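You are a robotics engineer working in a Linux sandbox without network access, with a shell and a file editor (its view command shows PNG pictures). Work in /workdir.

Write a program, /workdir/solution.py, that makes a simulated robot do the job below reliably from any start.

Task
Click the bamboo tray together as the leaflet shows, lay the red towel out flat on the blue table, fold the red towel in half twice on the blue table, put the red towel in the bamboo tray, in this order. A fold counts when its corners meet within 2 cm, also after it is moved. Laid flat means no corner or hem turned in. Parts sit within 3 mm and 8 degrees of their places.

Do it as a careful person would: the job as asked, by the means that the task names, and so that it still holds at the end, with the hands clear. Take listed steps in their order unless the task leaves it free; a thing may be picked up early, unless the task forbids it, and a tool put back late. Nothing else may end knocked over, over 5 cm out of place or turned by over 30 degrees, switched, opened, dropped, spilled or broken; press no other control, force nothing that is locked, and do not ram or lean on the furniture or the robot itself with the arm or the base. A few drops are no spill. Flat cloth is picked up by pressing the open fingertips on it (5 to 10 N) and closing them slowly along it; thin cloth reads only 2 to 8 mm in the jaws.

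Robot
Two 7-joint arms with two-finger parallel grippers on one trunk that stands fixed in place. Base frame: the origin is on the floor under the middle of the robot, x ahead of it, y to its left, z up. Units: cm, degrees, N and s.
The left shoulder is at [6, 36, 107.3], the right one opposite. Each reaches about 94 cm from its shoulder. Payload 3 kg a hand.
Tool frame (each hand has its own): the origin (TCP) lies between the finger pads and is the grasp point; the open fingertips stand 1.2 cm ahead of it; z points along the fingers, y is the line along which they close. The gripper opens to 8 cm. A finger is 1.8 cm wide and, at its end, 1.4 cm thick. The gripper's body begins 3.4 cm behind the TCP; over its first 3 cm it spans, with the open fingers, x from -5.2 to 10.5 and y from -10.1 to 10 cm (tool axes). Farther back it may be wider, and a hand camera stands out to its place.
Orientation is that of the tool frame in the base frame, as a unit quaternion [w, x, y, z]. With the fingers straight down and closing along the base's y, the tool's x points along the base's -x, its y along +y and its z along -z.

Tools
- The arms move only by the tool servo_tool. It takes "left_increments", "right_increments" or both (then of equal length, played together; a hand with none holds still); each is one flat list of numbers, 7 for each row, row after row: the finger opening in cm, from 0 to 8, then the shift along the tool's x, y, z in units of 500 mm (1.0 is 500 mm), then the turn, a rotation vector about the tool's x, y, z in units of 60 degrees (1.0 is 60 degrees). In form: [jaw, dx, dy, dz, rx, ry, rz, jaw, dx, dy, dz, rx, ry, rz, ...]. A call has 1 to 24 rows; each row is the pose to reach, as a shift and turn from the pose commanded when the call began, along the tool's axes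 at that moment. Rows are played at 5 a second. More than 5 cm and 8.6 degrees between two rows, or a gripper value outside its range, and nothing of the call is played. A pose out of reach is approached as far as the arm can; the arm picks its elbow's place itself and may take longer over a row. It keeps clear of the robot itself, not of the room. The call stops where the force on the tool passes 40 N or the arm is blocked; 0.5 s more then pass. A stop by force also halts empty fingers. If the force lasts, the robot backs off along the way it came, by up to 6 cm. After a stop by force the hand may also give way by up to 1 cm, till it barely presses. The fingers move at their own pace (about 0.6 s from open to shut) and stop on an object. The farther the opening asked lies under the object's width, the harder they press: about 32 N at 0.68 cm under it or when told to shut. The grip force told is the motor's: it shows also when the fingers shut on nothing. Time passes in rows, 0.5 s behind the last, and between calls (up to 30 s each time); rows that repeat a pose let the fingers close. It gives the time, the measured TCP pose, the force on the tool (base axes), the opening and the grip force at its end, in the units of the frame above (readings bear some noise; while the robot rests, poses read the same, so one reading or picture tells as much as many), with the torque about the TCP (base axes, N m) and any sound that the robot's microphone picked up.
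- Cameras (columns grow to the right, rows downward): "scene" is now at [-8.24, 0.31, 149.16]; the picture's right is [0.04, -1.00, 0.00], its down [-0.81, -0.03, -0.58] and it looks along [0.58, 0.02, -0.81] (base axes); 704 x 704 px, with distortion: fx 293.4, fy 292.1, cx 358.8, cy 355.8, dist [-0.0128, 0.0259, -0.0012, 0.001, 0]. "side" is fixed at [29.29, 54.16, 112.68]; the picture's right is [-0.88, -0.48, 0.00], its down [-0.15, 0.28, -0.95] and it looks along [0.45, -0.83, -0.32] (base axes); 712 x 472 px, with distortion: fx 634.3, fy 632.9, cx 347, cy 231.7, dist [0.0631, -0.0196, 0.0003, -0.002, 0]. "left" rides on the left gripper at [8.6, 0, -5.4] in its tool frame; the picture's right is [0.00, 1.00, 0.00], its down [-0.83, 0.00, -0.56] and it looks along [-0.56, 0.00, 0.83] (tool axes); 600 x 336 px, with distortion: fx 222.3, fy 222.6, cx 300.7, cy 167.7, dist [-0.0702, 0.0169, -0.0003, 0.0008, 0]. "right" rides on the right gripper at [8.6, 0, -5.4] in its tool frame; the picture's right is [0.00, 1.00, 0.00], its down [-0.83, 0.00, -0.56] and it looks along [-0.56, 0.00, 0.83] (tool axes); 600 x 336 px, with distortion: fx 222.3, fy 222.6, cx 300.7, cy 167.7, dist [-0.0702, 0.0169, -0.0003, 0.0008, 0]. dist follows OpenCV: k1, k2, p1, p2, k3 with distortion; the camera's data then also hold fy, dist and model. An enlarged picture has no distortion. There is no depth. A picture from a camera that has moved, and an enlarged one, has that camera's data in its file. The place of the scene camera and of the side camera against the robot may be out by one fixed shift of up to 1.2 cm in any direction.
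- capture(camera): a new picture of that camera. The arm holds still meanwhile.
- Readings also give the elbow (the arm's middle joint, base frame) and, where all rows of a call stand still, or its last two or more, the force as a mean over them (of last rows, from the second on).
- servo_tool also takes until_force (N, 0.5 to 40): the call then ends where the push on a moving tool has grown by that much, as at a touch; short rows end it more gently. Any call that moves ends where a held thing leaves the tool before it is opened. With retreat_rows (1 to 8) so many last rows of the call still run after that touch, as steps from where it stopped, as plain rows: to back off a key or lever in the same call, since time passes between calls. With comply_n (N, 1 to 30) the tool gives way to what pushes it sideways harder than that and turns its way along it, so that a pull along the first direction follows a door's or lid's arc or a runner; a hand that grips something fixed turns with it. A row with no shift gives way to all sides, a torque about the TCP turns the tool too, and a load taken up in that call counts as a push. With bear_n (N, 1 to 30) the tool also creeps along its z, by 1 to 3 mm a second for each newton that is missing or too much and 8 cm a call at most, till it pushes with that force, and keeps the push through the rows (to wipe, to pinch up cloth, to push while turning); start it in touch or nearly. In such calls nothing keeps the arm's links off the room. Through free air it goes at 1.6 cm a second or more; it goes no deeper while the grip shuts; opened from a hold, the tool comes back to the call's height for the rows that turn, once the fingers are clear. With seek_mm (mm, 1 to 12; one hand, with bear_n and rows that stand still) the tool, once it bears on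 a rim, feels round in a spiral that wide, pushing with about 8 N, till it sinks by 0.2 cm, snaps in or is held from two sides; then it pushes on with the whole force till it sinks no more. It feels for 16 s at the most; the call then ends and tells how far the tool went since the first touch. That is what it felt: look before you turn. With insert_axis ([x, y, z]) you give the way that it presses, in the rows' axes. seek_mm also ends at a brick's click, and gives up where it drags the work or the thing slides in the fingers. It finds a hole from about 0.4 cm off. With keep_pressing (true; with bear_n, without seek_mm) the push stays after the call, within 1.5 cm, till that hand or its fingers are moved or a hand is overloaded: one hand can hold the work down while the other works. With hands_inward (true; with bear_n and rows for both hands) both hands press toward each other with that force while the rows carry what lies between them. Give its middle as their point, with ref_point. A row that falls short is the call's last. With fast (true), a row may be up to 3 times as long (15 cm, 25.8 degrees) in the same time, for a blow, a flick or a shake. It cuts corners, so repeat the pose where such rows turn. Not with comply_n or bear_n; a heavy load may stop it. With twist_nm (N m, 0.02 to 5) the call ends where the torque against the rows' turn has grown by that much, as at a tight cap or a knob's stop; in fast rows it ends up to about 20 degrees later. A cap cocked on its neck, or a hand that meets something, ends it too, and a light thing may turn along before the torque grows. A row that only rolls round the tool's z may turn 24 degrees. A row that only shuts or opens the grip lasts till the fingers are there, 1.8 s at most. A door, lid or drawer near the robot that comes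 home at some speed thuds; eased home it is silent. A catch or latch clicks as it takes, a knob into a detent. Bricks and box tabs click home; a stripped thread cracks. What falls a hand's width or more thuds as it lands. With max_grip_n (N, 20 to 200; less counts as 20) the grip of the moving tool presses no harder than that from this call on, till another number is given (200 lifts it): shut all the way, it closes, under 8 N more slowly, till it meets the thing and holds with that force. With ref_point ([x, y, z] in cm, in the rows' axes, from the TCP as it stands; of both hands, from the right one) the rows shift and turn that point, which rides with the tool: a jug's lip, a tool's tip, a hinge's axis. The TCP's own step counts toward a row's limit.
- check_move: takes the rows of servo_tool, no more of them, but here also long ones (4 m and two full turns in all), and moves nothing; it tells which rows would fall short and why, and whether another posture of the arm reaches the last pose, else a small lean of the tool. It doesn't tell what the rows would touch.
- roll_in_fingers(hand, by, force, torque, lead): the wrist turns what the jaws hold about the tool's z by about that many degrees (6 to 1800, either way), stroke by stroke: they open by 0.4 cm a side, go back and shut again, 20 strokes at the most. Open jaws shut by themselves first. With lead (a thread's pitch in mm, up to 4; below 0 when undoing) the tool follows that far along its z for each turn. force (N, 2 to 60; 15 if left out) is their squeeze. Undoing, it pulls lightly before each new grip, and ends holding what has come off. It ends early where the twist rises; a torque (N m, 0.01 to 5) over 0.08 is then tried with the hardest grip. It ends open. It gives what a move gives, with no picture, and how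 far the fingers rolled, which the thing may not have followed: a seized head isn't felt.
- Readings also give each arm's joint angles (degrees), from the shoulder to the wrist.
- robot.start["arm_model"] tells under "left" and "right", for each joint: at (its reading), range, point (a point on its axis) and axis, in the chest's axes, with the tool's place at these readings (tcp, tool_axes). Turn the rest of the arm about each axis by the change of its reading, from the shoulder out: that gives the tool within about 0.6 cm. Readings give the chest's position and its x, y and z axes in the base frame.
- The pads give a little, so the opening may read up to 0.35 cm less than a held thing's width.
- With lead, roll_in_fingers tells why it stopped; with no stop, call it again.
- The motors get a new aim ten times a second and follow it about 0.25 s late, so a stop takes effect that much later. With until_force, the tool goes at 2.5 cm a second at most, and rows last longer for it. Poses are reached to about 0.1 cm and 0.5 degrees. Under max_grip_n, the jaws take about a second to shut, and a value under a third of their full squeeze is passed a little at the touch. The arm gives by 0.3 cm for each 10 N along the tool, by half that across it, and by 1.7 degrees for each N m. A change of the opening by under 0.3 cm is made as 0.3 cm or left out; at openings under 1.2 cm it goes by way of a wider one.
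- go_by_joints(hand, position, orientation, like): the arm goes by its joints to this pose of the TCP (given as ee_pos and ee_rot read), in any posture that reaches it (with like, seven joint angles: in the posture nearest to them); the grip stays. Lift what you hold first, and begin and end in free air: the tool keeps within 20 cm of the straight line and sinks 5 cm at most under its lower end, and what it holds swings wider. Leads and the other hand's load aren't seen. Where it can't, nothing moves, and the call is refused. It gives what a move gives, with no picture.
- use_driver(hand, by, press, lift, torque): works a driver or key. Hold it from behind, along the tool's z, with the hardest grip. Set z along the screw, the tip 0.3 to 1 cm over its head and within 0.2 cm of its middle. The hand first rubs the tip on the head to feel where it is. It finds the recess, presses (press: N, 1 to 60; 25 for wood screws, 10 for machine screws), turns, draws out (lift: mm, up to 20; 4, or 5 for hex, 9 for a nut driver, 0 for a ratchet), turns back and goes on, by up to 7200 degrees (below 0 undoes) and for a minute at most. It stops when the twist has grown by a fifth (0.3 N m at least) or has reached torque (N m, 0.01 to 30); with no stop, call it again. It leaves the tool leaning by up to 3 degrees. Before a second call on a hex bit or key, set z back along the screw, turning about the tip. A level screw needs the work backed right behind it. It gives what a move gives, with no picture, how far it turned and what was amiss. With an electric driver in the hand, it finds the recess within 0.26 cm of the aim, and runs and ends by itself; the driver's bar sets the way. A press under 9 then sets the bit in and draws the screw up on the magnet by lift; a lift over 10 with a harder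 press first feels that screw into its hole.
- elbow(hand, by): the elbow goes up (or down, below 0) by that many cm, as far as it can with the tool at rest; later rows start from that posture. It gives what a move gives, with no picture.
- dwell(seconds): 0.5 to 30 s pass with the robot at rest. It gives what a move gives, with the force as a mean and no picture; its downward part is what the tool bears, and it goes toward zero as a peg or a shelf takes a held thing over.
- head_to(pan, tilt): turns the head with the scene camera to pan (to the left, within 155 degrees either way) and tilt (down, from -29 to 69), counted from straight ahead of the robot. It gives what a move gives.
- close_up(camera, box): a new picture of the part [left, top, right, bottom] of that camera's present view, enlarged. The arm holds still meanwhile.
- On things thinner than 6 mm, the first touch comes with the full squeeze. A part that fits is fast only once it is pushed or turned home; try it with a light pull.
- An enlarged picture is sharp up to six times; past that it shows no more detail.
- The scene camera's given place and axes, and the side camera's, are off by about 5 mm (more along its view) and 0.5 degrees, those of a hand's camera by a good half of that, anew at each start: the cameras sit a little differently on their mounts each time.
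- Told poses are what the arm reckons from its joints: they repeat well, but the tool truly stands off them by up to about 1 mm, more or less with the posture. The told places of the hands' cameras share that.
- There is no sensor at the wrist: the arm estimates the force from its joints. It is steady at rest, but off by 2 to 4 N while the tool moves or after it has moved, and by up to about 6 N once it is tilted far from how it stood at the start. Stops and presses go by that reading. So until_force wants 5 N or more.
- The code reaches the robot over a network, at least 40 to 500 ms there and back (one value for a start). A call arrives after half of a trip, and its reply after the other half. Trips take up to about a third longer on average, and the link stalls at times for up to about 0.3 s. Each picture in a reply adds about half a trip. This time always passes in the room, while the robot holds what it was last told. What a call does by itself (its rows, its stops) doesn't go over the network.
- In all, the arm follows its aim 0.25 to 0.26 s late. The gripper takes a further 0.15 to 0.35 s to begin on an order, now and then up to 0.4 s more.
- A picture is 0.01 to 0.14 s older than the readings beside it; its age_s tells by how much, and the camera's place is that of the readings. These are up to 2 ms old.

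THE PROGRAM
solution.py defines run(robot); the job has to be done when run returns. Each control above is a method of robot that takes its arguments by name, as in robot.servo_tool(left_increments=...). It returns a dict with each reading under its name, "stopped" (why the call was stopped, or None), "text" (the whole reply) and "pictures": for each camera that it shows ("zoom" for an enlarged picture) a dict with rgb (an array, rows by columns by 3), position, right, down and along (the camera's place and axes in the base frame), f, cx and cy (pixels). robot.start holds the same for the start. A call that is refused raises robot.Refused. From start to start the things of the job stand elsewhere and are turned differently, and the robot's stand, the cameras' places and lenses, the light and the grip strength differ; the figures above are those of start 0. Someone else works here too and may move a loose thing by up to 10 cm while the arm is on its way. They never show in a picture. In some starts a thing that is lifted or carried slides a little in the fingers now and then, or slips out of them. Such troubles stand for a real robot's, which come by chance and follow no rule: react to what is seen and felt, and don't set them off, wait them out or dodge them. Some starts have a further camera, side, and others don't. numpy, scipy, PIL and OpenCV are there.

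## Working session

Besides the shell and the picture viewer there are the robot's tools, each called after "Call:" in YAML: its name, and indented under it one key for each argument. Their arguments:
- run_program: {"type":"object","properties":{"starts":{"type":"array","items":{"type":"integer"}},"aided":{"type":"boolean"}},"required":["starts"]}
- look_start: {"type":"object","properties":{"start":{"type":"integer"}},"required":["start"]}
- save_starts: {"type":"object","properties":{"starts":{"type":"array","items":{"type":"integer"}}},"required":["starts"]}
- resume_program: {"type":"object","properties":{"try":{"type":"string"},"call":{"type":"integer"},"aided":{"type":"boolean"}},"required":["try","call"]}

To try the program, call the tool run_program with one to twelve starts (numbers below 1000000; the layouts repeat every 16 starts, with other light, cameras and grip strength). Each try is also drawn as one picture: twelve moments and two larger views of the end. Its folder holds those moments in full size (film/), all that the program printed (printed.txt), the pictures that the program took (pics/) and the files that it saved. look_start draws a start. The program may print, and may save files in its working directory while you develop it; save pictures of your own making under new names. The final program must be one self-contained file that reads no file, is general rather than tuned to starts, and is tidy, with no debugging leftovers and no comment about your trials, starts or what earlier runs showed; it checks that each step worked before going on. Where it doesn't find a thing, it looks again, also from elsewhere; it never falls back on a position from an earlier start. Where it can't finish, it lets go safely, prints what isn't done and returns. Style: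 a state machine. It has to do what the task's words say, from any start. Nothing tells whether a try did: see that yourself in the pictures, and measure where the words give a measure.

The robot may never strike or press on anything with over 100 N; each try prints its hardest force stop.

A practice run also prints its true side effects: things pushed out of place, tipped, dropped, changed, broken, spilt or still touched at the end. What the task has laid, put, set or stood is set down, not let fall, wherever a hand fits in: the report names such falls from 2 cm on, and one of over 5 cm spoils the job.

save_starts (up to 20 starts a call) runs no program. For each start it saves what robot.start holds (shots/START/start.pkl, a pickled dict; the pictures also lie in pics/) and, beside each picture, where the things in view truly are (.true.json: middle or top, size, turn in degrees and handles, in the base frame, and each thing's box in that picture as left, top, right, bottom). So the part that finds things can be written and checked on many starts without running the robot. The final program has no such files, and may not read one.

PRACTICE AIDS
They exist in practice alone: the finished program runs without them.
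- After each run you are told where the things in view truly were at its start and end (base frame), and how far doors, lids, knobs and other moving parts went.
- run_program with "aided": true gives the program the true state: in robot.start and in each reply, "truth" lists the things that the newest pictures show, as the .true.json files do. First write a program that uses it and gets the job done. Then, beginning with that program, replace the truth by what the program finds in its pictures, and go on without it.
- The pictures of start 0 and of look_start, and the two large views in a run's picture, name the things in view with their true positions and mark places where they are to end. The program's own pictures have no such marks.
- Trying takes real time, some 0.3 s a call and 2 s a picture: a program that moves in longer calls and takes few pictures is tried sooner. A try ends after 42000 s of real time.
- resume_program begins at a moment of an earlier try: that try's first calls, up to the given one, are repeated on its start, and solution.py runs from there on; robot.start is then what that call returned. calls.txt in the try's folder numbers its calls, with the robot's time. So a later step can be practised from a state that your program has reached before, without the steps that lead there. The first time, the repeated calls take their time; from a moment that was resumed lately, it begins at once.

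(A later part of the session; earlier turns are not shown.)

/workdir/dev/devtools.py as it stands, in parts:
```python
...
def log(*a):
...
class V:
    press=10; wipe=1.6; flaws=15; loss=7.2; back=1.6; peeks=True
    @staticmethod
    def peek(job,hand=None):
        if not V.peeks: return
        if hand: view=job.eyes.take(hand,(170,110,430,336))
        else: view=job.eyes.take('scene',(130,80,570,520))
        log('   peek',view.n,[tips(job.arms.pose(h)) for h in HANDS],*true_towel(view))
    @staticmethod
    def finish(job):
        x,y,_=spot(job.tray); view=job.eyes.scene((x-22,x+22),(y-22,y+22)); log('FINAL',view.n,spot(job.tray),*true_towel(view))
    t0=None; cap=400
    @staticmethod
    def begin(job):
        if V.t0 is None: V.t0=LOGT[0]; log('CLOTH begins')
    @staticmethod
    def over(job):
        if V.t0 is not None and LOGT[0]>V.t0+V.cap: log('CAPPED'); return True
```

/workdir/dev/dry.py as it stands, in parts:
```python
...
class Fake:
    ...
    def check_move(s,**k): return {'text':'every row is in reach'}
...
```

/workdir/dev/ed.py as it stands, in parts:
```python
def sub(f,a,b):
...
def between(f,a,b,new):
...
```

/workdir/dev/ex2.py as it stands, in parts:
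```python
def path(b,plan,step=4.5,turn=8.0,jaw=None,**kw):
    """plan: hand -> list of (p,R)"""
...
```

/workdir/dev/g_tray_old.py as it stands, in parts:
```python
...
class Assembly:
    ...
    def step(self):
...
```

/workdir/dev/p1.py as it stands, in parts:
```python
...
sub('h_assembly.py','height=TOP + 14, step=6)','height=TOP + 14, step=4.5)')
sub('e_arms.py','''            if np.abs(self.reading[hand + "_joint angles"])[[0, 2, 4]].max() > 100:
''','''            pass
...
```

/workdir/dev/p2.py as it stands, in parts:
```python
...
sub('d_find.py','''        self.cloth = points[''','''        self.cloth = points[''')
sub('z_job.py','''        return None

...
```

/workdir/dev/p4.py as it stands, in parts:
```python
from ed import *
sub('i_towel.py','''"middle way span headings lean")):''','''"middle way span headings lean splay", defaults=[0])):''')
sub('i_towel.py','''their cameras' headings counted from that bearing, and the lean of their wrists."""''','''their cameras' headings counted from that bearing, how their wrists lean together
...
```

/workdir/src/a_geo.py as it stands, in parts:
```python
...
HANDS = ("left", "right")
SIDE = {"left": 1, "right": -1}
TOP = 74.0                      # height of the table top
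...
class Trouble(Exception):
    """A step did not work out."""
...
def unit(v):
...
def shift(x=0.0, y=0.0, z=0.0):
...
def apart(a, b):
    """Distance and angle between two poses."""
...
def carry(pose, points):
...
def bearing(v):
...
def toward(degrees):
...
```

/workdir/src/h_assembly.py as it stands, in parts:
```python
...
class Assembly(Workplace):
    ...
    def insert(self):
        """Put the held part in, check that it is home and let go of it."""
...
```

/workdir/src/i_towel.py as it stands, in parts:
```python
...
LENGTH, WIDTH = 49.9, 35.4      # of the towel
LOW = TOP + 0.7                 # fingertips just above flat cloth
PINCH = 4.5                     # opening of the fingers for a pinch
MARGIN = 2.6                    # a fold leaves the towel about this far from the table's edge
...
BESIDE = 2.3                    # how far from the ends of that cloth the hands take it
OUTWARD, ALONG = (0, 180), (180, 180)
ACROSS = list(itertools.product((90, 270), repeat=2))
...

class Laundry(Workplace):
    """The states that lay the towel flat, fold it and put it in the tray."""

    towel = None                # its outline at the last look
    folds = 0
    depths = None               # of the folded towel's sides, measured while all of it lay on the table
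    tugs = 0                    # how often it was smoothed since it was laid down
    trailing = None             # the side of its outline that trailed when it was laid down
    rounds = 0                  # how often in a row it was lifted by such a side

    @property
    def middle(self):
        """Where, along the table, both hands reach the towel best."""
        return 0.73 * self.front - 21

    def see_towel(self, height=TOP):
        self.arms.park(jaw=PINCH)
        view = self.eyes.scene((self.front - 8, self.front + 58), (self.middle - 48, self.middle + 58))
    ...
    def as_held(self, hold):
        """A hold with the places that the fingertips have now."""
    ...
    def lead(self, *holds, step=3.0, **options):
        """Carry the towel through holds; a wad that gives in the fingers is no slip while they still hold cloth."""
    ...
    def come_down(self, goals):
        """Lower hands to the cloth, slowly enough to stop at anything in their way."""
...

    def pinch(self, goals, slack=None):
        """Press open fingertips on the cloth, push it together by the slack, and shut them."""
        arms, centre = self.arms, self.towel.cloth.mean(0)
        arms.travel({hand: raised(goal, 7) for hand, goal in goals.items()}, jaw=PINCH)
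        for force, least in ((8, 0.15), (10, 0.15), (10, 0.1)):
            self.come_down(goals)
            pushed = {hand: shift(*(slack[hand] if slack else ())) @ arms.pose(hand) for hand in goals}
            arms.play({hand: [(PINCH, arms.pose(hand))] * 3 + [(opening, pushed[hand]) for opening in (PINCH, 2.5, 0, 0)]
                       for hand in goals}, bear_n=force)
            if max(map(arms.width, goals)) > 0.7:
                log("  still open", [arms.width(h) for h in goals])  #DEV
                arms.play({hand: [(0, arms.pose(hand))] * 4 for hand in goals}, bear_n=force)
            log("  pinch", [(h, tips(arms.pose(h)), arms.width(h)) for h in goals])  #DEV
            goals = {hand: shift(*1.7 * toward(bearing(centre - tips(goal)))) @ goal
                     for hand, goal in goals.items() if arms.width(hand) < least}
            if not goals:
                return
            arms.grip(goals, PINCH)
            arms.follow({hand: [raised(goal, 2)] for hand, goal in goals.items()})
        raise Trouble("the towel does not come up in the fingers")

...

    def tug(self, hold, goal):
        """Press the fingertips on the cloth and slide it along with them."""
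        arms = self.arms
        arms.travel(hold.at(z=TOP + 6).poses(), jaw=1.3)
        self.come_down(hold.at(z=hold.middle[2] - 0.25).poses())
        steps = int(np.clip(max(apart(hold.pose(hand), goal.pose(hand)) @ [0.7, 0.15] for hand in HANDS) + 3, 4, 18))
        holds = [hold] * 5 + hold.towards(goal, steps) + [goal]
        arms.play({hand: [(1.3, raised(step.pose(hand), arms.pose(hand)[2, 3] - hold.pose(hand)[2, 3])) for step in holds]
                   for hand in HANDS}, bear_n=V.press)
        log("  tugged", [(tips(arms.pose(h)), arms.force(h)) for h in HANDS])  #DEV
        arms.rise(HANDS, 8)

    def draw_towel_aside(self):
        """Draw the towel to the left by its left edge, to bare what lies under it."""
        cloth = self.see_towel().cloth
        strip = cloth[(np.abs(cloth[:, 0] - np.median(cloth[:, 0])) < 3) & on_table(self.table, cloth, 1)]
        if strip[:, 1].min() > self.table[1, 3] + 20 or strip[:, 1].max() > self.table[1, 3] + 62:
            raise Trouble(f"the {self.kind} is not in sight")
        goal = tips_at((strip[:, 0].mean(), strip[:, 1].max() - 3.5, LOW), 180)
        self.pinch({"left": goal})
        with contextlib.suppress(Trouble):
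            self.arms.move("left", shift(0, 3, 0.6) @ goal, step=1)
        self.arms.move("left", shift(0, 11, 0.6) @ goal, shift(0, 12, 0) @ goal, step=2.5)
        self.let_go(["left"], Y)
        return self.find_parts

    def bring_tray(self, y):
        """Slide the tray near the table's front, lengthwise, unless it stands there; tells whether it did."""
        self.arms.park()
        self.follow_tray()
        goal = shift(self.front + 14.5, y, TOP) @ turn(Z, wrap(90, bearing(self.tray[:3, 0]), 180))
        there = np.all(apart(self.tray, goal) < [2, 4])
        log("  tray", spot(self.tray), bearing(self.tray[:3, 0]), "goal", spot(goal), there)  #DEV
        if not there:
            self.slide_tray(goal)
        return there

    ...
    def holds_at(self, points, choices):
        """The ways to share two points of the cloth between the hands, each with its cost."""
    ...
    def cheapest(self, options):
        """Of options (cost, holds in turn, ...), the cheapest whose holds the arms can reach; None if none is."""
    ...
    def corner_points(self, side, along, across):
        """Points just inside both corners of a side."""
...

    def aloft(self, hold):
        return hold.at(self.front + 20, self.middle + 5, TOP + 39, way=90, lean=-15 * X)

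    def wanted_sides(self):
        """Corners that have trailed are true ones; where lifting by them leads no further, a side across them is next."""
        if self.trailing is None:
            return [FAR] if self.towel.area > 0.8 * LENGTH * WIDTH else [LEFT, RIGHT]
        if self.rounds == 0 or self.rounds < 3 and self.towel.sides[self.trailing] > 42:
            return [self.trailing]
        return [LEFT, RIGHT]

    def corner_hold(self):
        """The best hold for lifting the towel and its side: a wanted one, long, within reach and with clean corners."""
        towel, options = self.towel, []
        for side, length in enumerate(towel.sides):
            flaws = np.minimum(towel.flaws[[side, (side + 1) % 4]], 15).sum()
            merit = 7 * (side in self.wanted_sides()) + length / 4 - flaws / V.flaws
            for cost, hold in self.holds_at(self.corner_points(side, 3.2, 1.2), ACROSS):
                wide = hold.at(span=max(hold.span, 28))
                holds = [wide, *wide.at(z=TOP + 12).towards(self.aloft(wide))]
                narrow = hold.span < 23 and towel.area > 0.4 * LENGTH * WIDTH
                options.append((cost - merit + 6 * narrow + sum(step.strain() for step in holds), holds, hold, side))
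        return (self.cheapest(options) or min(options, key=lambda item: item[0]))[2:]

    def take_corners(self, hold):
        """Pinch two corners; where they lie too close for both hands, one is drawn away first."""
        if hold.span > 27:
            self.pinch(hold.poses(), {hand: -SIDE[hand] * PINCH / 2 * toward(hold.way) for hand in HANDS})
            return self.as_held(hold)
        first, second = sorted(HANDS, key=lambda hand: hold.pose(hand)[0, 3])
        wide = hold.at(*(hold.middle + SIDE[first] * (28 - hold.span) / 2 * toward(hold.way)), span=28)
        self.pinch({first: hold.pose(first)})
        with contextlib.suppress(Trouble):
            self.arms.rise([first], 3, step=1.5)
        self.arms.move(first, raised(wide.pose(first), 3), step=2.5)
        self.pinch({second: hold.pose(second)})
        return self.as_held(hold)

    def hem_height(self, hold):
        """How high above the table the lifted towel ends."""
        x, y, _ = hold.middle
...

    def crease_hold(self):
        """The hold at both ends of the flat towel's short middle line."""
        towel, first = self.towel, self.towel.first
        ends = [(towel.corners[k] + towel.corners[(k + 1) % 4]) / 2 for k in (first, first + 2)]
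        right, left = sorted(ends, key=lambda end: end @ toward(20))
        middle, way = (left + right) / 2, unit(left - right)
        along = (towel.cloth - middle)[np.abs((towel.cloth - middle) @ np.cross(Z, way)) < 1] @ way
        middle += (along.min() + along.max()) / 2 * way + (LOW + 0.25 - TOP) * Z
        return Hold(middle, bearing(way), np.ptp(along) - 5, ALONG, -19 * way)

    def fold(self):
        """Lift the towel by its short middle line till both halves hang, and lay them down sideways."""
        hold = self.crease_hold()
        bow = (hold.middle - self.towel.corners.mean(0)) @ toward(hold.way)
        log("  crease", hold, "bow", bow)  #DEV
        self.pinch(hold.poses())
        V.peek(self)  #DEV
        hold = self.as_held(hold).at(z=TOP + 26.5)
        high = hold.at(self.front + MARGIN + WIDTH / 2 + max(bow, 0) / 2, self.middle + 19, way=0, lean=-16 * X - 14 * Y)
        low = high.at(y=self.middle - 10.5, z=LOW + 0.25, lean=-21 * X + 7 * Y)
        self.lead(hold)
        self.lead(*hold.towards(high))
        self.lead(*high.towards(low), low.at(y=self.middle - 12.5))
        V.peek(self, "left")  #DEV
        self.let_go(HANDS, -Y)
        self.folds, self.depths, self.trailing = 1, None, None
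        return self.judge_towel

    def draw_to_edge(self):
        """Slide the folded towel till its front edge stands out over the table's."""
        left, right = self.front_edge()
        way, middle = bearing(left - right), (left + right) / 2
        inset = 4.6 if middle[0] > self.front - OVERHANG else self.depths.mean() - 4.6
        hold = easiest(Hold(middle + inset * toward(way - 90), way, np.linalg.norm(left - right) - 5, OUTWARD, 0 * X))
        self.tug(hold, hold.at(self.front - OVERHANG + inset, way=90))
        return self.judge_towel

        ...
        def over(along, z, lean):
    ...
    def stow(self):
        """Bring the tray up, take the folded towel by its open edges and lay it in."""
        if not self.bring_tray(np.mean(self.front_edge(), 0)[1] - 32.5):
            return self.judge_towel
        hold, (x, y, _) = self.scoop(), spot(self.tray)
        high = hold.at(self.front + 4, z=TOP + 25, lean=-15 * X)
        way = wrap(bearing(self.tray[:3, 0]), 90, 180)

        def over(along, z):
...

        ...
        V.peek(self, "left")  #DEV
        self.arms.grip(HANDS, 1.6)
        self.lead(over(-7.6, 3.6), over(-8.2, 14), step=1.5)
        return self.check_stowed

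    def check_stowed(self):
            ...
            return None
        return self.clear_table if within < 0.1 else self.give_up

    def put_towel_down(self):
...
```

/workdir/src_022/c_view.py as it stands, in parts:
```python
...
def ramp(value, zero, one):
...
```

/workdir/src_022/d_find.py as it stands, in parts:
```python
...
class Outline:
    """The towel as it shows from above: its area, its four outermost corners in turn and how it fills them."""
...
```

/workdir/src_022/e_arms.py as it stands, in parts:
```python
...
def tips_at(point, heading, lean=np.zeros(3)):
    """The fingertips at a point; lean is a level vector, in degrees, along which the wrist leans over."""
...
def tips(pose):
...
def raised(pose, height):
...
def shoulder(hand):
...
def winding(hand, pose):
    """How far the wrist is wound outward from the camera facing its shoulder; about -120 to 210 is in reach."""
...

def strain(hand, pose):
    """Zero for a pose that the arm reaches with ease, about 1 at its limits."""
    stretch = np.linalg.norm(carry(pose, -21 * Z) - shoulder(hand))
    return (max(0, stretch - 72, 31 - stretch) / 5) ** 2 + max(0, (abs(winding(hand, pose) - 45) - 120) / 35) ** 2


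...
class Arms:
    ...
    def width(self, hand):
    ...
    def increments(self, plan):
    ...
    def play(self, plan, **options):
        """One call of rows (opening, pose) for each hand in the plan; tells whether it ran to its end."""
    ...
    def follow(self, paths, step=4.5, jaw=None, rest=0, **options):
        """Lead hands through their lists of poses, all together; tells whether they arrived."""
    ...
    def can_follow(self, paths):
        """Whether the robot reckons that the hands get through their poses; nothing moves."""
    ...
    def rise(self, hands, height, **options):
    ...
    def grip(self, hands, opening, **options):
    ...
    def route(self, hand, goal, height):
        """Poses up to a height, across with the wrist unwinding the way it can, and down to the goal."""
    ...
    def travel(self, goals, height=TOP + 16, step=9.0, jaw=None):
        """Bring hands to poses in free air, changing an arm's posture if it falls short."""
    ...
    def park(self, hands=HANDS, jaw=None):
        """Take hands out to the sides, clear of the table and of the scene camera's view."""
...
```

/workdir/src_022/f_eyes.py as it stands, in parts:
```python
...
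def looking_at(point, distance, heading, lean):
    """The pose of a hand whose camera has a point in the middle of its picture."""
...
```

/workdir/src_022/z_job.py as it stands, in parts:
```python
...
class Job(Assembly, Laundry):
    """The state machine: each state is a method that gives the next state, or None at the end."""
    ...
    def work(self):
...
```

View /workdir/dev/m.png

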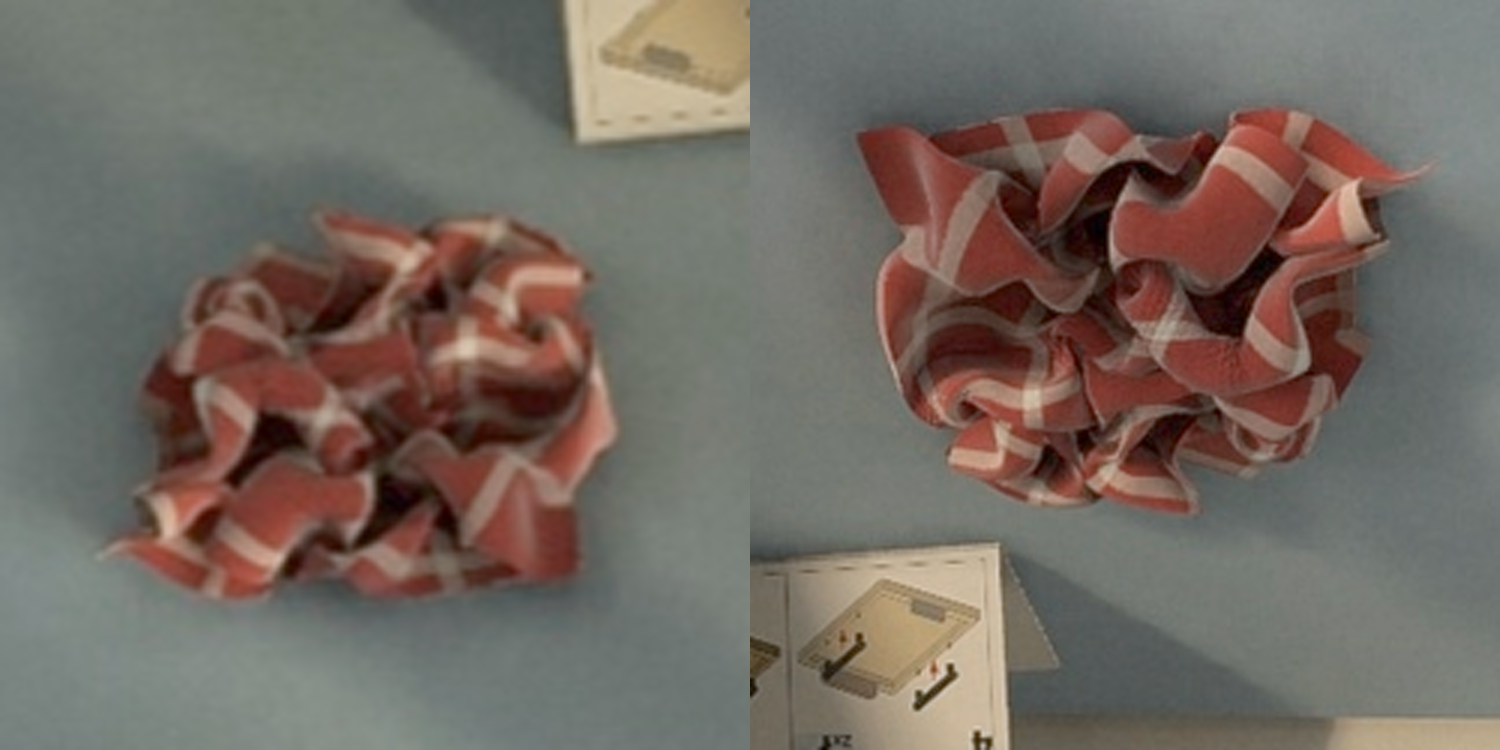

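```bash
cd /workdir && cp -r src src_024 && cd dev && cat > /tmp/e.py <<'E'
import sys; sys.path.insert(0,'/workdir/dev')
from ed import *
f='i_towel.py'
sub('e_arms.py','''def strain(hand, pose):
    """Zero for a pose that the arm reaches with ease, about 1 at its limits."""
    stretch = np.linalg.norm(carry(pose, -21 * Z) - shoulder(hand))
    return (max(0, stretch - 72, 31 - stretch) / 5) ** 2 + max(0, (abs(winding(hand, pose) - 45) - 120) / 35) ** 2
''','''def forearm(hand, pose):
    """From the shoulder to the wrist."""
    return carry(pose, -21 * Z) - shoulder(hand)


def strain(hand, pose):
    """Zero for a pose that the arm reaches with ease, about 1 at its limits."""
    stretch = np.linalg.norm(forearm(hand, pose))
    return (max(0, stretch - 72, 31 - stretch) / 5) ** 2 + max(0, (abs(winding(hand, pose) - 45) - 120) / 35) ** 2


def reaching(hand, point):
    """How a wrist has to lean toward its shoulder for the fingertips to reach a point with ease."""
    way = unit((shoulder(hand) - point) * [1, 1, 0])
    return way * next((lean for lean in range(0, 70, 2)
                       if np.linalg.norm(forearm(hand, tips_at(point, 0, lean * way))) < 71), 70)
'''.replace('forearm','outreach'))
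between(f,'OUTWARD, ALONG =','class Laundry','''OUTWARD, ALONG, CROSSWISE = (0, 180), (180, 180), (90, 270)     # headings of the hands in a hold
ANY_WAY = [(90, 90), ALONG, OUTWARD, (0, 0)]
NEAR, RIGHT, FAR, LEFT = range(4)       # the sides of the towel's outline


class Hold(collections.namedtuple("Hold", "middle way span headings lean")):
    """Both hands on the towel: the middle between their fingertips, the bearing and the distance from the
    right hand to the left, their cameras' headings counted from that bearing, and how their wrists lean."""

    def point(self, hand):
        return self.middle + SIDE[hand] * self.span / 2 * toward(self.way)

    def pose(self, hand):
        k = HANDS.index(hand)
        return tips_at(self.point(hand), self.way + self.headings[k], np.broadcast_to(self.lean, (2, 3))[k])

    def poses(self):
        return {hand: self.pose(hand) for hand in HANDS}

    def strain(self):
        return sum(strain(hand, self.pose(hand)) for hand in HANDS)

    def crowding(self):
        """Zero while each wrist, seen from above, keeps well away from the other arm."""
        total = 0
        for hand, other in (HANDS, HANDS[::-1]):
            arm = outreach(other, self.pose(other))[:2]
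            wrist = (outreach(hand, self.pose(hand)) + shoulder(hand) - shoulder(other))[:2]
            total += max(0, 1 - np.linalg.norm(wrist - arm * np.clip(wrist @ arm / (arm @ arm), 0, 1)) / 22) ** 2
        return total

    def at(self, x=None, y=None, z=None, **changes):
        middle = [old if new is None else new for old, new in zip(self.middle, (x, y, z))]
        return self._replace(middle=np.array(middle), **changes)

    def __repr__(s): return "Hold(%s way %.0f span %.1f %s lean %s)" % (s.middle, s.way, s.span, s.headings, np.broadcast_to(s.lean, (2, 3))[:, :2].ravel().round())  #DEV
    def towards(self, other, count=4):
        """Holds that lead evenly to another one."""
        return [Hold(*(np.add(a, np.subtract(b, a) * k / count) for a, b in zip(self, other)))
                for k in range(1, count + 1)]


def easiest(hold):
    """A hold on the table whose hands lean about their closing lines, no more than the arms ask for."""
    sides = np.array([toward(hold.way + heading) for heading in hold.headings])
    return min((hold.at(z=LOW + np.abs(leans).max() / 65, lean=sides * np.c_[list(leans)])
                for leans in itertools.product((0, 10, -10, 21, -21), repeat=2)),
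               key=lambda option: option.strain() + 2 * option.crowding() + np.linalg.norm(option.lean) / 100)


def airborne(hold):
    """A hold in the air whose hands lean as the reach asks for; the nearer one ducks out from under the other arm."""
    leans = np.array([reaching(hand, hold.point(hand)) for hand in HANDS])
    behind = toward(hold.way)[0]
    near = int(behind > 0)
    aside = SIDE[HANDS[near]] * (21 + 29 * ramp(hold.middle[2] - TOP, 8, 25))
    leans[near] += abs(behind) * (leans[1 - near] * X + aside * Y - leans[near])
    return hold.at(lean=leans)


def laying(high, end, way, length):
    """Holds that bring a hanging towel to where its hem is to lie, and holds that lay it down along a way from there."""
    start = end.at(*(end.middle + length * Z - (length + 3) * way))
    touch = start.at(*(start.middle + 7 * way - 4.5 * Z))
    return [list(map(airborne, holds)) for holds in (high.towards(start, 6), [touch, *touch.towards(end)])]


''')
sub(f,'''    rounds = 0                  # how often in a row it was lifted by such a side
''','''    laid_in = False             # whether it was let go in the tray
''')
between(f,'    def pinch(self','    def tug(self','''    def pinch(self, goals, wide=PINCH, slack=None):
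        """Press open fingertips on the cloth, push it together by the slack, and shut them."""
        arms, centre = self.arms, self.towel.cloth.mean(0)
        arms.travel({hand: raised(goal, 7) for hand, goal in goals.items()}, jaw=wide)
        for force, least in ((8, 0.15), (10, 0.15), (10, 0.1)):
            self.come_down(goals)
            pushed = {hand: shift(*(slack[hand] if slack else ())) @ arms.pose(hand) for hand in goals}
            arms.play({hand: [(wide, arms.pose(hand))] * 3 + [(opening, pushed[hand]) for opening in (wide, wide / 2, 0, 0)]
                       for hand in goals}, bear_n=force)
            if max(map(arms.width, goals)) > 0.7:
                log("  still open", [arms.width(h) for h in goals])  #DEV
                arms.play({hand: [(0, arms.pose(hand))] * 4 for hand in goals}, bear_n=force)
            log("  pinch", [(h, tips(arms.pose(h)), arms.width(h)) for h in goals])  #DEV
            goals = {hand: shift(*1.7 * toward(bearing(centre - tips(goal)))) @ goal
                     for hand, goal in goals.items() if arms.width(hand) < least}
            if not goals:
                return
            arms.grip(goals, wide)
            arms.follow({hand: [raised(goal, 2)] for hand, goal in goals.items()})
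        raise Trouble("the towel does not come up in the fingers")

    def let_go(self, strokes):
        """Open the hands a little and stroke the pinched ridges out, each hand along its way."""
        self.arms.grip(strokes, 3.0)
        self.arms.follow({hand: [shift(*way) @ self.arms.pose(hand)] for hand, way in strokes.items()}, step=1.5)
        self.arms.rise(strokes, 12)

''')
sub(f,'self.let_go(["left"], Y)','self.let_go({"left": 4 * Y + 0.5 * Z})')
sub(f,'goal = shift(self.front + 14.5, y, TOP)','goal = shift(max(self.front + 14.5, 50), y, TOP)')
between(f,'    def aloft(self','    def crease_hold','''    def aloft(self, hold):
        """A hold high enough for the towel to hang free, with the reach to draw the hands apart."""
        return airborne(hold.at(self.front + 18.7, 3, TOP + 50, span=WIDTH + 1)).at(span=hold.span)

    def corner_hold(self):
        """The best hold for lifting the towel: by a short side with clean corners, best of all one that has trailed."""
        towel, options = self.towel, []
        for side, length in enumerate(towel.sides):
            flaws = np.minimum(towel.flaws[[side, (side + 1) % 4]], 15).sum()
            merit = 6 * (side == self.trailing) + 10 * (side % 2 != towel.first) - flaws / 4
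            for headings, along, across, narrowest in ((CROSSWISE, 3.4, 1.2, 22.5), (OUTWARD, 2.3, 1.8, 17)):
                room = min(along, (length - narrowest) / 2)
                for cost, hold in self.holds_at(self.corner_points(side, room, across), [headings]):
                    lifted = hold.at(z=TOP + 12)
                    flips = hold.pose("left")[:2, 3] @ toward(hold.way + 90)[:2] < towel.cloth.mean(0) @ toward(hold.way + 90)
                    cost += 4 * (along - room) - merit + (V.outward + 5 * flips) * (headings == OUTWARD)
                    options.append((cost, [hold, lifted, *lifted.towards(self.aloft(hold))]))
        option = self.cheapest(options)
        if option is None:
            raise Trouble("no two corners of the towel are within reach")
        return option[1][0]

    def stretch(self, high, span):
        """Draw the hands apart, up to a span, till the edge between them is taut."""
        self.lead(high.at(span=span), step=0.3, until_force=5)
        log("  stretched", self.as_held(high).span, self.arms.width("left"), self.arms.width("right"))  #DEV
        return high.at(span=self.as_held(high).span - 0.5)

    def spread(self):
        """Lift the towel by two corners, draw them apart, and lay it down with the held edge leading."""
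        arms = self.arms
        if self.towel.area < 0.4 * LENGTH * WIDTH:
            arms.travel({"left": looking_at(self.towel.cloth.mean(0), 38, 180, 22)})
            self.towel = Outline(self.eyes.hand("left"), self, TOP + 0.8)
            log("  from above", self.towel.corners[:, :2].ravel(), self.towel.flaws)  #DEV
            arms.park()
        hold = self.corner_hold()
        log("  hold", hold, "trailing", self.trailing)  #DEV
        self.trailing, self.tugs = None, 0
        slack = np.clip(hold.span - 22.5, 0, PINCH) / 2 * (hold.headings == CROSSWISE)
        self.pinch(hold.poses(), slack={hand: -SIDE[hand] * slack * toward(hold.way) for hand in HANDS})
        V.peek(self)  #DEV
        hold = self.as_held(hold).at(z=TOP + 12)
        self.lead(hold, *hold.towards(self.aloft(hold)))
        high = self.stretch(self.aloft(hold), WIDTH + 1)
        V.peek(self)  #DEV
        if high.span > WIDTH - 0.5:
            square = airborne(high.at(y=self.middle + 5, z=TOP + 40, way=90))
            self.lead(*map(airborne, high.towards(square)))
            high, way, length = self.stretch(square, LENGTH - 2), -X, WIDTH - 1
            ends = [high.at(self.front + x, z=LOW + 0.5) for x in (3, 1)]
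        else:
            way, length, self.trailing = Y, LENGTH - 1.4, RIGHT
            ends = [high.at(y=y, z=LOW + 0.5, way=0) for y in (37.5, 35, 32.5, 30)]
        for end in ends:
            there, down = laying(high, end, way, length)
            if down[-1].strain() < 1.3 and arms.can_follow({hand: [step.pose(hand) for step in there + down] for hand in HANDS}):
                break
        log("  lay", down[-1])  #DEV
        self.lead(*there, rest=5)
        self.lead(*down, step=2.5)
        V.peek(self, "left")  #DEV
        outward = 4 * toward(end.way) if hold.headings == CROSSWISE else 0.5 * toward(end.way)
        self.let_go({hand: SIDE[hand] * outward + 3 * way + 0.3 * Z for hand in HANDS})
        return self.judge_towel

''')
between(f,'    def fold(self)','    def draw_to_edge','''    def fold(self):
        """Lift the towel by its short middle line till both halves hang, and lay them down sideways."""
        hold = self.crease_hold()
        bow = (hold.middle - self.towel.corners.mean(0)) @ toward(hold.way)
        log("  crease", hold, "bow", bow)  #DEV
        self.tries += 1
        self.pinch(hold.at(span=hold.span - 0.9 * (self.tries % 2 == 0)).poses(), V.opening)
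        V.peek(self)  #DEV
        if max(map(self.arms.width, HANDS)) > 0.38 and self.tries < 5:
            self.arms.grip(HANDS, PINCH + 1)
            self.arms.rise(HANDS, 12)
            return self.judge_towel
        hold = self.as_held(hold)
        hold = hold.at(z=TOP + 26.5, span=hold.span + 0.3)
        high = hold.at(self.front + MARGIN + WIDTH / 2 + max(bow, 0) / 2, self.middle + 22, way=0, lean=-16 * X - 14 * Y)
        touch = high.at(y=self.middle + 8, z=TOP + 18.5, lean=-18 * X - 5 * Y)
        low = high.at(y=self.middle - 10.5, z=LOW + 0.25, lean=-21 * X + 7 * Y)
        self.lead(hold)
        self.lead(*hold.towards(high))
        self.lead(high.at(y=self.middle + 16, z=TOP + 22.5), touch, *touch.towards(low), low.at(y=self.middle - 12.5))
        V.peek(self, "left")  #DEV
        self.let_go(dict.fromkeys(HANDS, 1.5 * Z - 3.5 * Y))
        self.folds, self.depths, self.trailing = 1, None, None
        return self.judge_towel

''')
sub(f,'''    laid_in = False ''','''    tries = 0                   # how often its middle line was pinched
    laid_in = False ''')
sub(f,'''        self.arms.grip(HANDS, 1.6)
        self.lead(over(-7.6''','''        self.arms.grip(HANDS, 1.6)
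        self.laid_in = True
        self.lead(over(-7.6''')
sub(f,'''        return self.clear_table if within < 0.1 else self.give_up''','''        self.laid_in = within > 0.1
        return self.give_up if self.laid_in else self.clear_table''')
sub('z_job.py','''        return self.clear_table
''','''        return self.check_stowed if self.laid_in else self.clear_table
''')
E
python3 /tmp/e.py && sed -i 's/press=10; wipe=1.6; flaws=15; loss=7.2; back=1.6; peeks=True/press=10; loss=7.2; back=0.7; outward=8; opening=4.5; peeks=True/' devtools.py && cat > x1.py <<'E'
def run(robot):
    import time
    t=time.time(); h=int(np.asarray(robot.start['pictures']['scene']['rgb'],np.int64).sum())
    V.outward=(9,-2)[h%2]; V.opening=(3.2,4.5)[h//2%2]; log('variant',V.outward,V.opening)
    try: Job(robot).work()
    except Exception as e: log(traceback.format_exc()[-700:])
    log('END real',time.time()-t,'cpu',time.process_time())
E
cat > x5.py <<'E'
def run(robot):
    import time
    job=Job(robot); arms=job.arms; arms.park(jaw=4.5)
    def chk(tag,H):
        paths={h:arms.route(h,raised(H[0].pose(h),7),TOP+16)[1:]+[p.pose(h) for p in H] for h in HANDS}
        plan={h:[(4.5,p) for p in ps] for h,ps in paths.items()}
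        try: t=robot.check_move(**arms.increments(plan))['text']
        except robot.Refused as e: t='REF '+str(e)
        log(tag,'ok' if 'fall short' not in t and 'REF' not in t else ' | '.join([' '.join(x) for x in re.findall(r'(\w+) hand would fall short: ([^(]*)\(row \d+: ([^;(]*)[^;]*; short by ([\d.]+)',t)] or [t[:200]]))
    for front in (40.3,35.3,45.3,30.3):
        job.table=shift(front,0,TOP)
        cases=[('heap',front+15.5,y,87,17,OUTWARD,s) for y,s in ((5,32),(25,32),(15,20))]
        cases+=[('cross',front+18.5,y,0,28,CROSSWISE,23.5) for y in (-8,-11,-14,33,36)]
        cases+=[('out180',front+18.5,y,180,30,OUTWARD,30) for y in (-10,-15)]+[('out0',front+18.5,33,0,30,OUTWARD,30)]
        cases+=[('near',front+4,10,90,28,CROSSWISE,23.5)]
        for name,x,y,way,span,heads,wide in cases:
            hold=easiest(Hold(np.array([x,y,0]),way,span,heads,0*X)); lifted=hold.at(z=TOP+12,span=min(span,wide)); high=job.aloft(lifted)
            chk(f'{front} {name} {hold} strain {hold.strain():.1f} lift',[hold,lifted,*lifted.towards(high),high.at(span=36.4)])
            high=high.at(span=wide)
            if y in (-8,5,15,-10,10):
              for ye in (37.5,35,32.5):
                there,down=laying(high,high.at(y=ye,z=LOW+.5,way=0),Y,48.5)
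                chk(f'      lay {ye} {down[-1].strain():.1f}',[hold,*lifted.towards(high,2),*there,*down,down[-1].at(y=ye+3,span=wide+(8 if heads==CROSSWISE else 1))])
              high=high.at(span=36); sq=airborne(high.at(y=job.middle+5,z=TOP+40,way=90)); t=list(map(airborne,high.towards(sq))); sq=sq.at(span=42)
              there,down=laying(sq,sq.at(front+3,z=LOW+.5),-X,34.4)
              chk('      layA',[hold,*lifted.towards(high,2),*t,*there[1::2],*down])
    log('END')
E
python3 build.py x5.py
```

```text
(no output)
```

Call:
run_program:
  starts: [244]
  aided: true

```text
start 244: the program ran to its end; ended at 24 s after 129 calls; force stops 0; side effects: none; picture: runs/026_start244/film.png
truly, at the start (base frame, cm): bamboo tray middle [60.1, -40.2, 75.7], turned 30.0 degrees; back board middle [67.3, -5.2, 76.6], turned -83.0 degrees; name block middle [72.2, -3.1, 76.1], turned -103.0 degrees; black side rail middle [46.3, -0.2, 74.8], turned -93.0 degrees; black side rail middle [57.2, -9.5, 74.8], turned 180.0 degrees; red towel middle [59.0, 20.0, 75.9], its own corners [[49.7, 30.1, 76.2], [51.1, 10.4, 74.1], [70.0, 12.7, 74.5], [70.1, 26.8, 74.1]], 23% lying open; blue table top [71.5, 0.0, 74.0], turned -90.0 degrees; bamboo tray top [60.1, -40.2, 74.6], turned 30.0 degrees
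truly, at the end (base frame, cm): bamboo tray middle [60.1, -40.2, 75.7], turned 30.0 degrees; back board middle [67.3, -5.2, 76.6], turned -83.0 degrees; name block middle [72.2, -3.1, 76.1], turned -103.0 degrees; black side rail middle [46.3, -0.2, 74.8], turned -93.0 degrees; black side rail middle [57.2, -9.5, 74.8], turned 180.0 degrees; red towel middle [59.0, 20.0, 75.9], its own corners [[49.7, 30.1, 76.2], [51.1, 10.4, 74.1], [70.0, 12.7, 74.5], [70.1, 26.8, 74.1]], 23% lying open; blue table top [71.5, 0.0, 74.0], turned -90.0 degrees; bamboo tray top [60.1, -40.2, 74.6], turned 30.0 degrees
```

```bash
cd /workdir && cut -c8-250 runs/026_start244/log.txt | sed 's/the arm would meet the other arm/MEET/g; s/Hold//' | awk '{printf "%s%s", (/^ +lay/? " ;" : "\n"), $0}' | sed 's/  */ /g' | cut -c1-600
```

```text
40.3 heap ([55.8 5. 74.85] way 87 span 17.0 (0, 180) lean [ 0. 0. -1. -10.]) strain 0.0 lift ok ; lay 37.5 0.9 ok ; lay 35 0.3 ok ; lay 32.5 0.1 ok ; layA ok
40.3 heap ([55.8 25. 74.85] way 87 span 17.0 (0, 180) lean [ 0. 0. -1. -10.]) strain 0.0 lift ok
40.3 heap ([55.8 15. 74.85] way 87 span 17.0 (0, 180) lean [ 0. 0. -1. -10.]) strain 0.0 lift ok ; lay 37.5 2.3 right row 19 the arm is stretched 2.6 ; lay 35 1.2 ok ; lay 32.5 0.5 ok ; layA ok
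40.3 cross ([58.8 -8. 75.02] way 0 span 28.0 (90, 270) lean [ 0. 21. -0. -0.]) strain 0.9 lift ok ; lay 37.5 1.6 ok ; lay 35 0.7 ok ; lay 32.5 0.2 ok ; layA ok
40.3 cross ([ 58.8 -11. 75.02] way 0 span 28.0 (90, 270) lean [ 0. 21. -0. -0.]) strain 1.6 lift ok
40.3 cross ([ 58.8 -14. 75.02] way 0 span 28.0 (90, 270) lean [ 0. 21. -0. -0.]) strain 2.4 lift ok
40.3 cross ([58.8 33. 75.02] way 0 span 28.0 (90, 270) lean [ 0. 21. -0. -21.]) strain 0.1 lift ok
40.3 cross ([58.8 36. 75.02] way 0 span 28.0 (90, 270) lean [ 0. 21. -0. -21.]) strain 0.6 lift ok
40.3 out180 ([ 58.8 -10. 75.02] way 180 span 30.0 (0, 180) lean [-21. 0. 0. -0.]) strain 0.1 lift ok ; lay 37.5 1.1 ok ; lay 35 0.4 ok ; lay 32.5 0.1 ok ; layA ok
40.3 out180 ([ 58.8 -15. 75.02] way 180 span 30.0 (0, 180) lean [-21. 0. 0. -0.]) strain 0.0 lift ok
40.3 out0 ([58.8 33. 75.02] way 0 span 30.0 (0, 180) lean [ 0. 0. -21. 0.]) strain 0.8 lift ok
40.3 near ([44.3 10. 74.7] way 90 span 28.0 (90, 270) lean [-0. 0. 0. -0.]) strain 0.0 lift ok ; lay 37.5 1.6 ok ; lay 35 0.7 ok ; lay 32.5 0.2 ok ; layA ok
35.3 heap ([50.8 5. 74.85] way 87 span 17.0 (0, 180) lean [ 0. 0. -1. -10.]) strain 0.0 lift ok ; lay 37.5 0.4 ok ; lay 35 0.2 ok ; lay 32.5 0.1 ok ; layA ok
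35.3 heap ([50.8 25. 74.85] way 87 span 17.0 (0, 180) lean [ 0. 0. -1. -10.]) strain 0.0 lift ok
35.3 heap ([50.8 15. 74.85] way 87 span 17.0 (0, 180) lean [ 0. 0. -1. -10.]) strain 0.0 lift ok ; lay 37.5 1.1 ok ; lay 35 0.4 ok ; lay 32.5 0.1 ok ; layA ok
35.3 cross ([53.8 -8. 75.02] way 0 span 28.0 (90, 270) lean [ 0. 21. -0. -0.]) strain 0.0 lift ok ; lay 37.5 0.6 ok ; lay 35 0.1 ok ; lay 32.5 0.0 ok ; layA ok
35.3 cross ([ 53.8 -11. 75.02] way 0 span 28.0 (90, 270) lean [ 0. 21. -0. -0.]) strain 0.2 lift ok
35.3 cross ([ 53.8 -14. 75.02] way 0 span 28.0 (90, 270) lean [ 0. 21. -0. -0.]) strain 0.5 lift ok
35.3 cross ([53.8 33. 75.02] way 0 span 28.0 (90, 270) lean [ 0. 21. -0. -21.]) strain 0.0 lift ok
35.3 cross ([53.8 36. 75.02] way 0 span 28.0 (90, 270) lean [ 0. 21. -0. -21.]) strain 0.1 lift ok
35.3 out180 ([ 53.8 -10. 75.02] way 180 span 30.0 (0, 180) lean [-21. 0. 10. -0.]) strain 0.0 lift ok ; lay 37.5 0.4 ok ; lay 35 0.2 ok ; lay 32.5 0.1 ok ; layA ok
35.3 out180 ([ 53.8 -15. 75.02] way 180 span 30.0 (0, 180) lean [-21. 0. 10. -0.]) strain 0.0 lift ok
35.3 out0 ([53.8 33. 75.02] way 0 span 30.0 (0, 180) lean [ 0. 0. -21. 0.]) strain 0.3 lift ok
35.3 near ([39.3 10. 74.7] way 90 span 28.0 (90, 270) lean [-0. 0. 0. -0.]) strain 0.0 lift ok ; lay 37.5 0.6 ok ; lay 35 0.1 ok ; lay 32.5 0.0 ok ; layA ok
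45.3 heap ([60.8 5. 74.85] way 87 span 17.0 (0, 180) lean [ 0. 0. -1. -10.]) strain 0.0 lift ok ; lay 37.5 1.1 left row 18, 19 MEET 1.3 ; lay 35 0.5 ok ; lay 32.5 0.1 ok ; layA ok
45.3 heap ([60.8 25. 74.85] way 87 span 17.0 (0, 180) lean [ 0. 0. -1. -10.]) strain 0.1 lift ok
45.3 heap ([60.8 15. 74.85] way 87 span 17.0 (0, 180) lean [ 0. 0. -1. -10.]) strain 0.0 lift ok ; lay 37.5 4.2 right row 18, 19 the arm is stretched 3.0 ; lay 35 2.8 right row 18, 19 the arm is stretched 0.5 ; lay 32.5 1.6 right row 19 the arm is stretched 0.9 ; layA ok
45.3 cross ([63.8 -8. 75.02] way 0 span 28.0 (90, 270) lean [ 0. 21. -0. -0.]) strain 3.4 lift left row 5 the arm is stretched 5.9 ; lay 37.5 3.3 left row 5 the arm is stretched 5.9 | right row 18, 19 the arm is stretched 1.9 ; lay 35 2.0 left row 5 the arm is stretched 5.9 ; lay 32.5 1.0 left row 5 the arm is stretched 5.9 ; layA left row 5 the arm is stretched 5.9
45.3 cross ([ 63.8 -11. 75.02] way 0 span 28.0 (90, 270) lean [ 0. 21. -0. -0.]) strain 4.4 lift left row 3, 4, 5, 6, 11 the arm is stretched 1.5 | right row 10, 11 MEET 1.6
45.3 cross ([ 63.8 -14. 75.02] way 0 span 28.0 (90, 270) lean [ 0. 21. -0. -0.]) strain 5.8 lift left row 3, 4, 5, 6 the arm is stretched 3.2
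45.3 cross ([63.8 33. 75.02] way 0 span 28.0 (90, 270) lean [ 0. 21. -0. -21.]) strain 0.7 lift ok
45.3 cross ([63.8 36. 75.02] way 0 span 28.0 (90, 270) lean [ 0. 21. -0. -21.]) strain 1.7 lift ok
45.3 out180 ([ 63.8 -10. 75.02] way 180 span 30.0 (0, 180) lean [-21. 0. -21. 0.]) strain 0.0 lift ok ; lay 37.5 1.5 left row 18, 19 MEET 1.4 | right row 19 the arm is stretched 1.1 ; lay 35 0.7 ok ; lay 32.5 0.2 ok ; layA ok
45.3 out180 ([ 63.8 -15. 75.02] way 180 span 30.0 (0, 180) lean [-21. 0. -10. 0.]) strain 0.0 lift ok
45.3 out0 ([63.8 33. 75.02] way 0 span 30.0 (0, 180) lean [-10. -0. -21. 0.]) strain 1.6 lift left row 4, 5, 6, 7 joint 7 at its end 0.5 | right row 6 MEET 2.6
45.3 near ([49.3 10. 74.7] way 90 span 28.0 (90, 270) lean [-0. 0. 0. -0.]) strain 0.0 lift ok ; lay 37.5 3.3 right row 18, 19 the arm is stretched 1.9 ; lay 35 2.0 ok ; lay 32.5 1.0 ok ; layA ok
30.3 heap ([45.8 5. 74.85] way 87 span 17.0 (0, 180) lean [ 0. 0. -1. -10.]) strain 0.0 lift ok ; lay 37.5 0.2 ok ; lay 35 0.2 ok ; lay 32.5 0.1 ok ; layA ok
30.3 heap ([45.8 25. 74.85] way 87 span 17.0 (0, 180) lean [ 0. 0. -1. -10.]) strain 0.0 lift ok
30.3 heap ([45.8 15. 74.85] way 87 span 17.0 (0, 180) lean [ 0. 0. -1. -10.]) strain 0.0 lift ok ; lay 37.5 0.4 ok ; lay 35 0.2 ok ; lay 32.5 0.1 ok ; layA ok
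30.3 cross ([48.8 -8. 74.7] way 0 span 28.0 (90, 270) lean [ 0. 0. -0. -0.]) strain 0.0 lift ok ; lay 37.5 0.1 ok ; lay 35 0.0 ok ; lay 32.5 0.0 ok ; layA ok
30.3 cross ([ 48.8 -11. 74.85] way 0 span 28.0 (90, 270) lean [ 0. 10. -0. -0.]) strain 0.0 lift ok
30.3 cross ([ 48.8 -14. 75.02] way 0 span 28.0 (90, 270) lean [ 0. 21. -0. -0.]) strain 0.0 lift ok
30.3 cross ([48.8 33. 75.02] way 0 span 28.0 (90, 270) lean [ 0. 21. -0. -21.]) strain 0.0 lift ok
30.3 cross ([48.8 36. 75.02] way 0 span 28.0 (90, 270) lean [ 0. 21. -0. -21.]) strain 0.0 lift ok
30.3 out180 ([ 48.8 -10. 74.85] way 180 span 30.0 (0, 180) lean [-10. 0. 10. -0.]) strain 0.0 lift ok ; lay 37.5 0.2 ok ; lay 35 0.2 ok ; lay 32.5 0.1 ok ; layA ok
30.3 out180 ([ 48.8 -15. 75.02] way 180 span 30.0 (0, 180) lean [-21. 0. 10. -0.]) strain 0.0 lift ok
30.3 out0 ([48.8 33. 75.02] way 0 span 30.0 (0, 180) lean [ 0. 0. -21. 0.]) strain 0.1 lift ok
30.3 near ([34.3 10. 74.7] way 90 span 28.0 (90, 270) lean [-0. 0. 0. -0.]) strain 0.0 lift ok ; lay 37.5 0.1 ok ; lay 35 0.0 ok ; lay 32.5 0.0 ok ; layA ok
END
```

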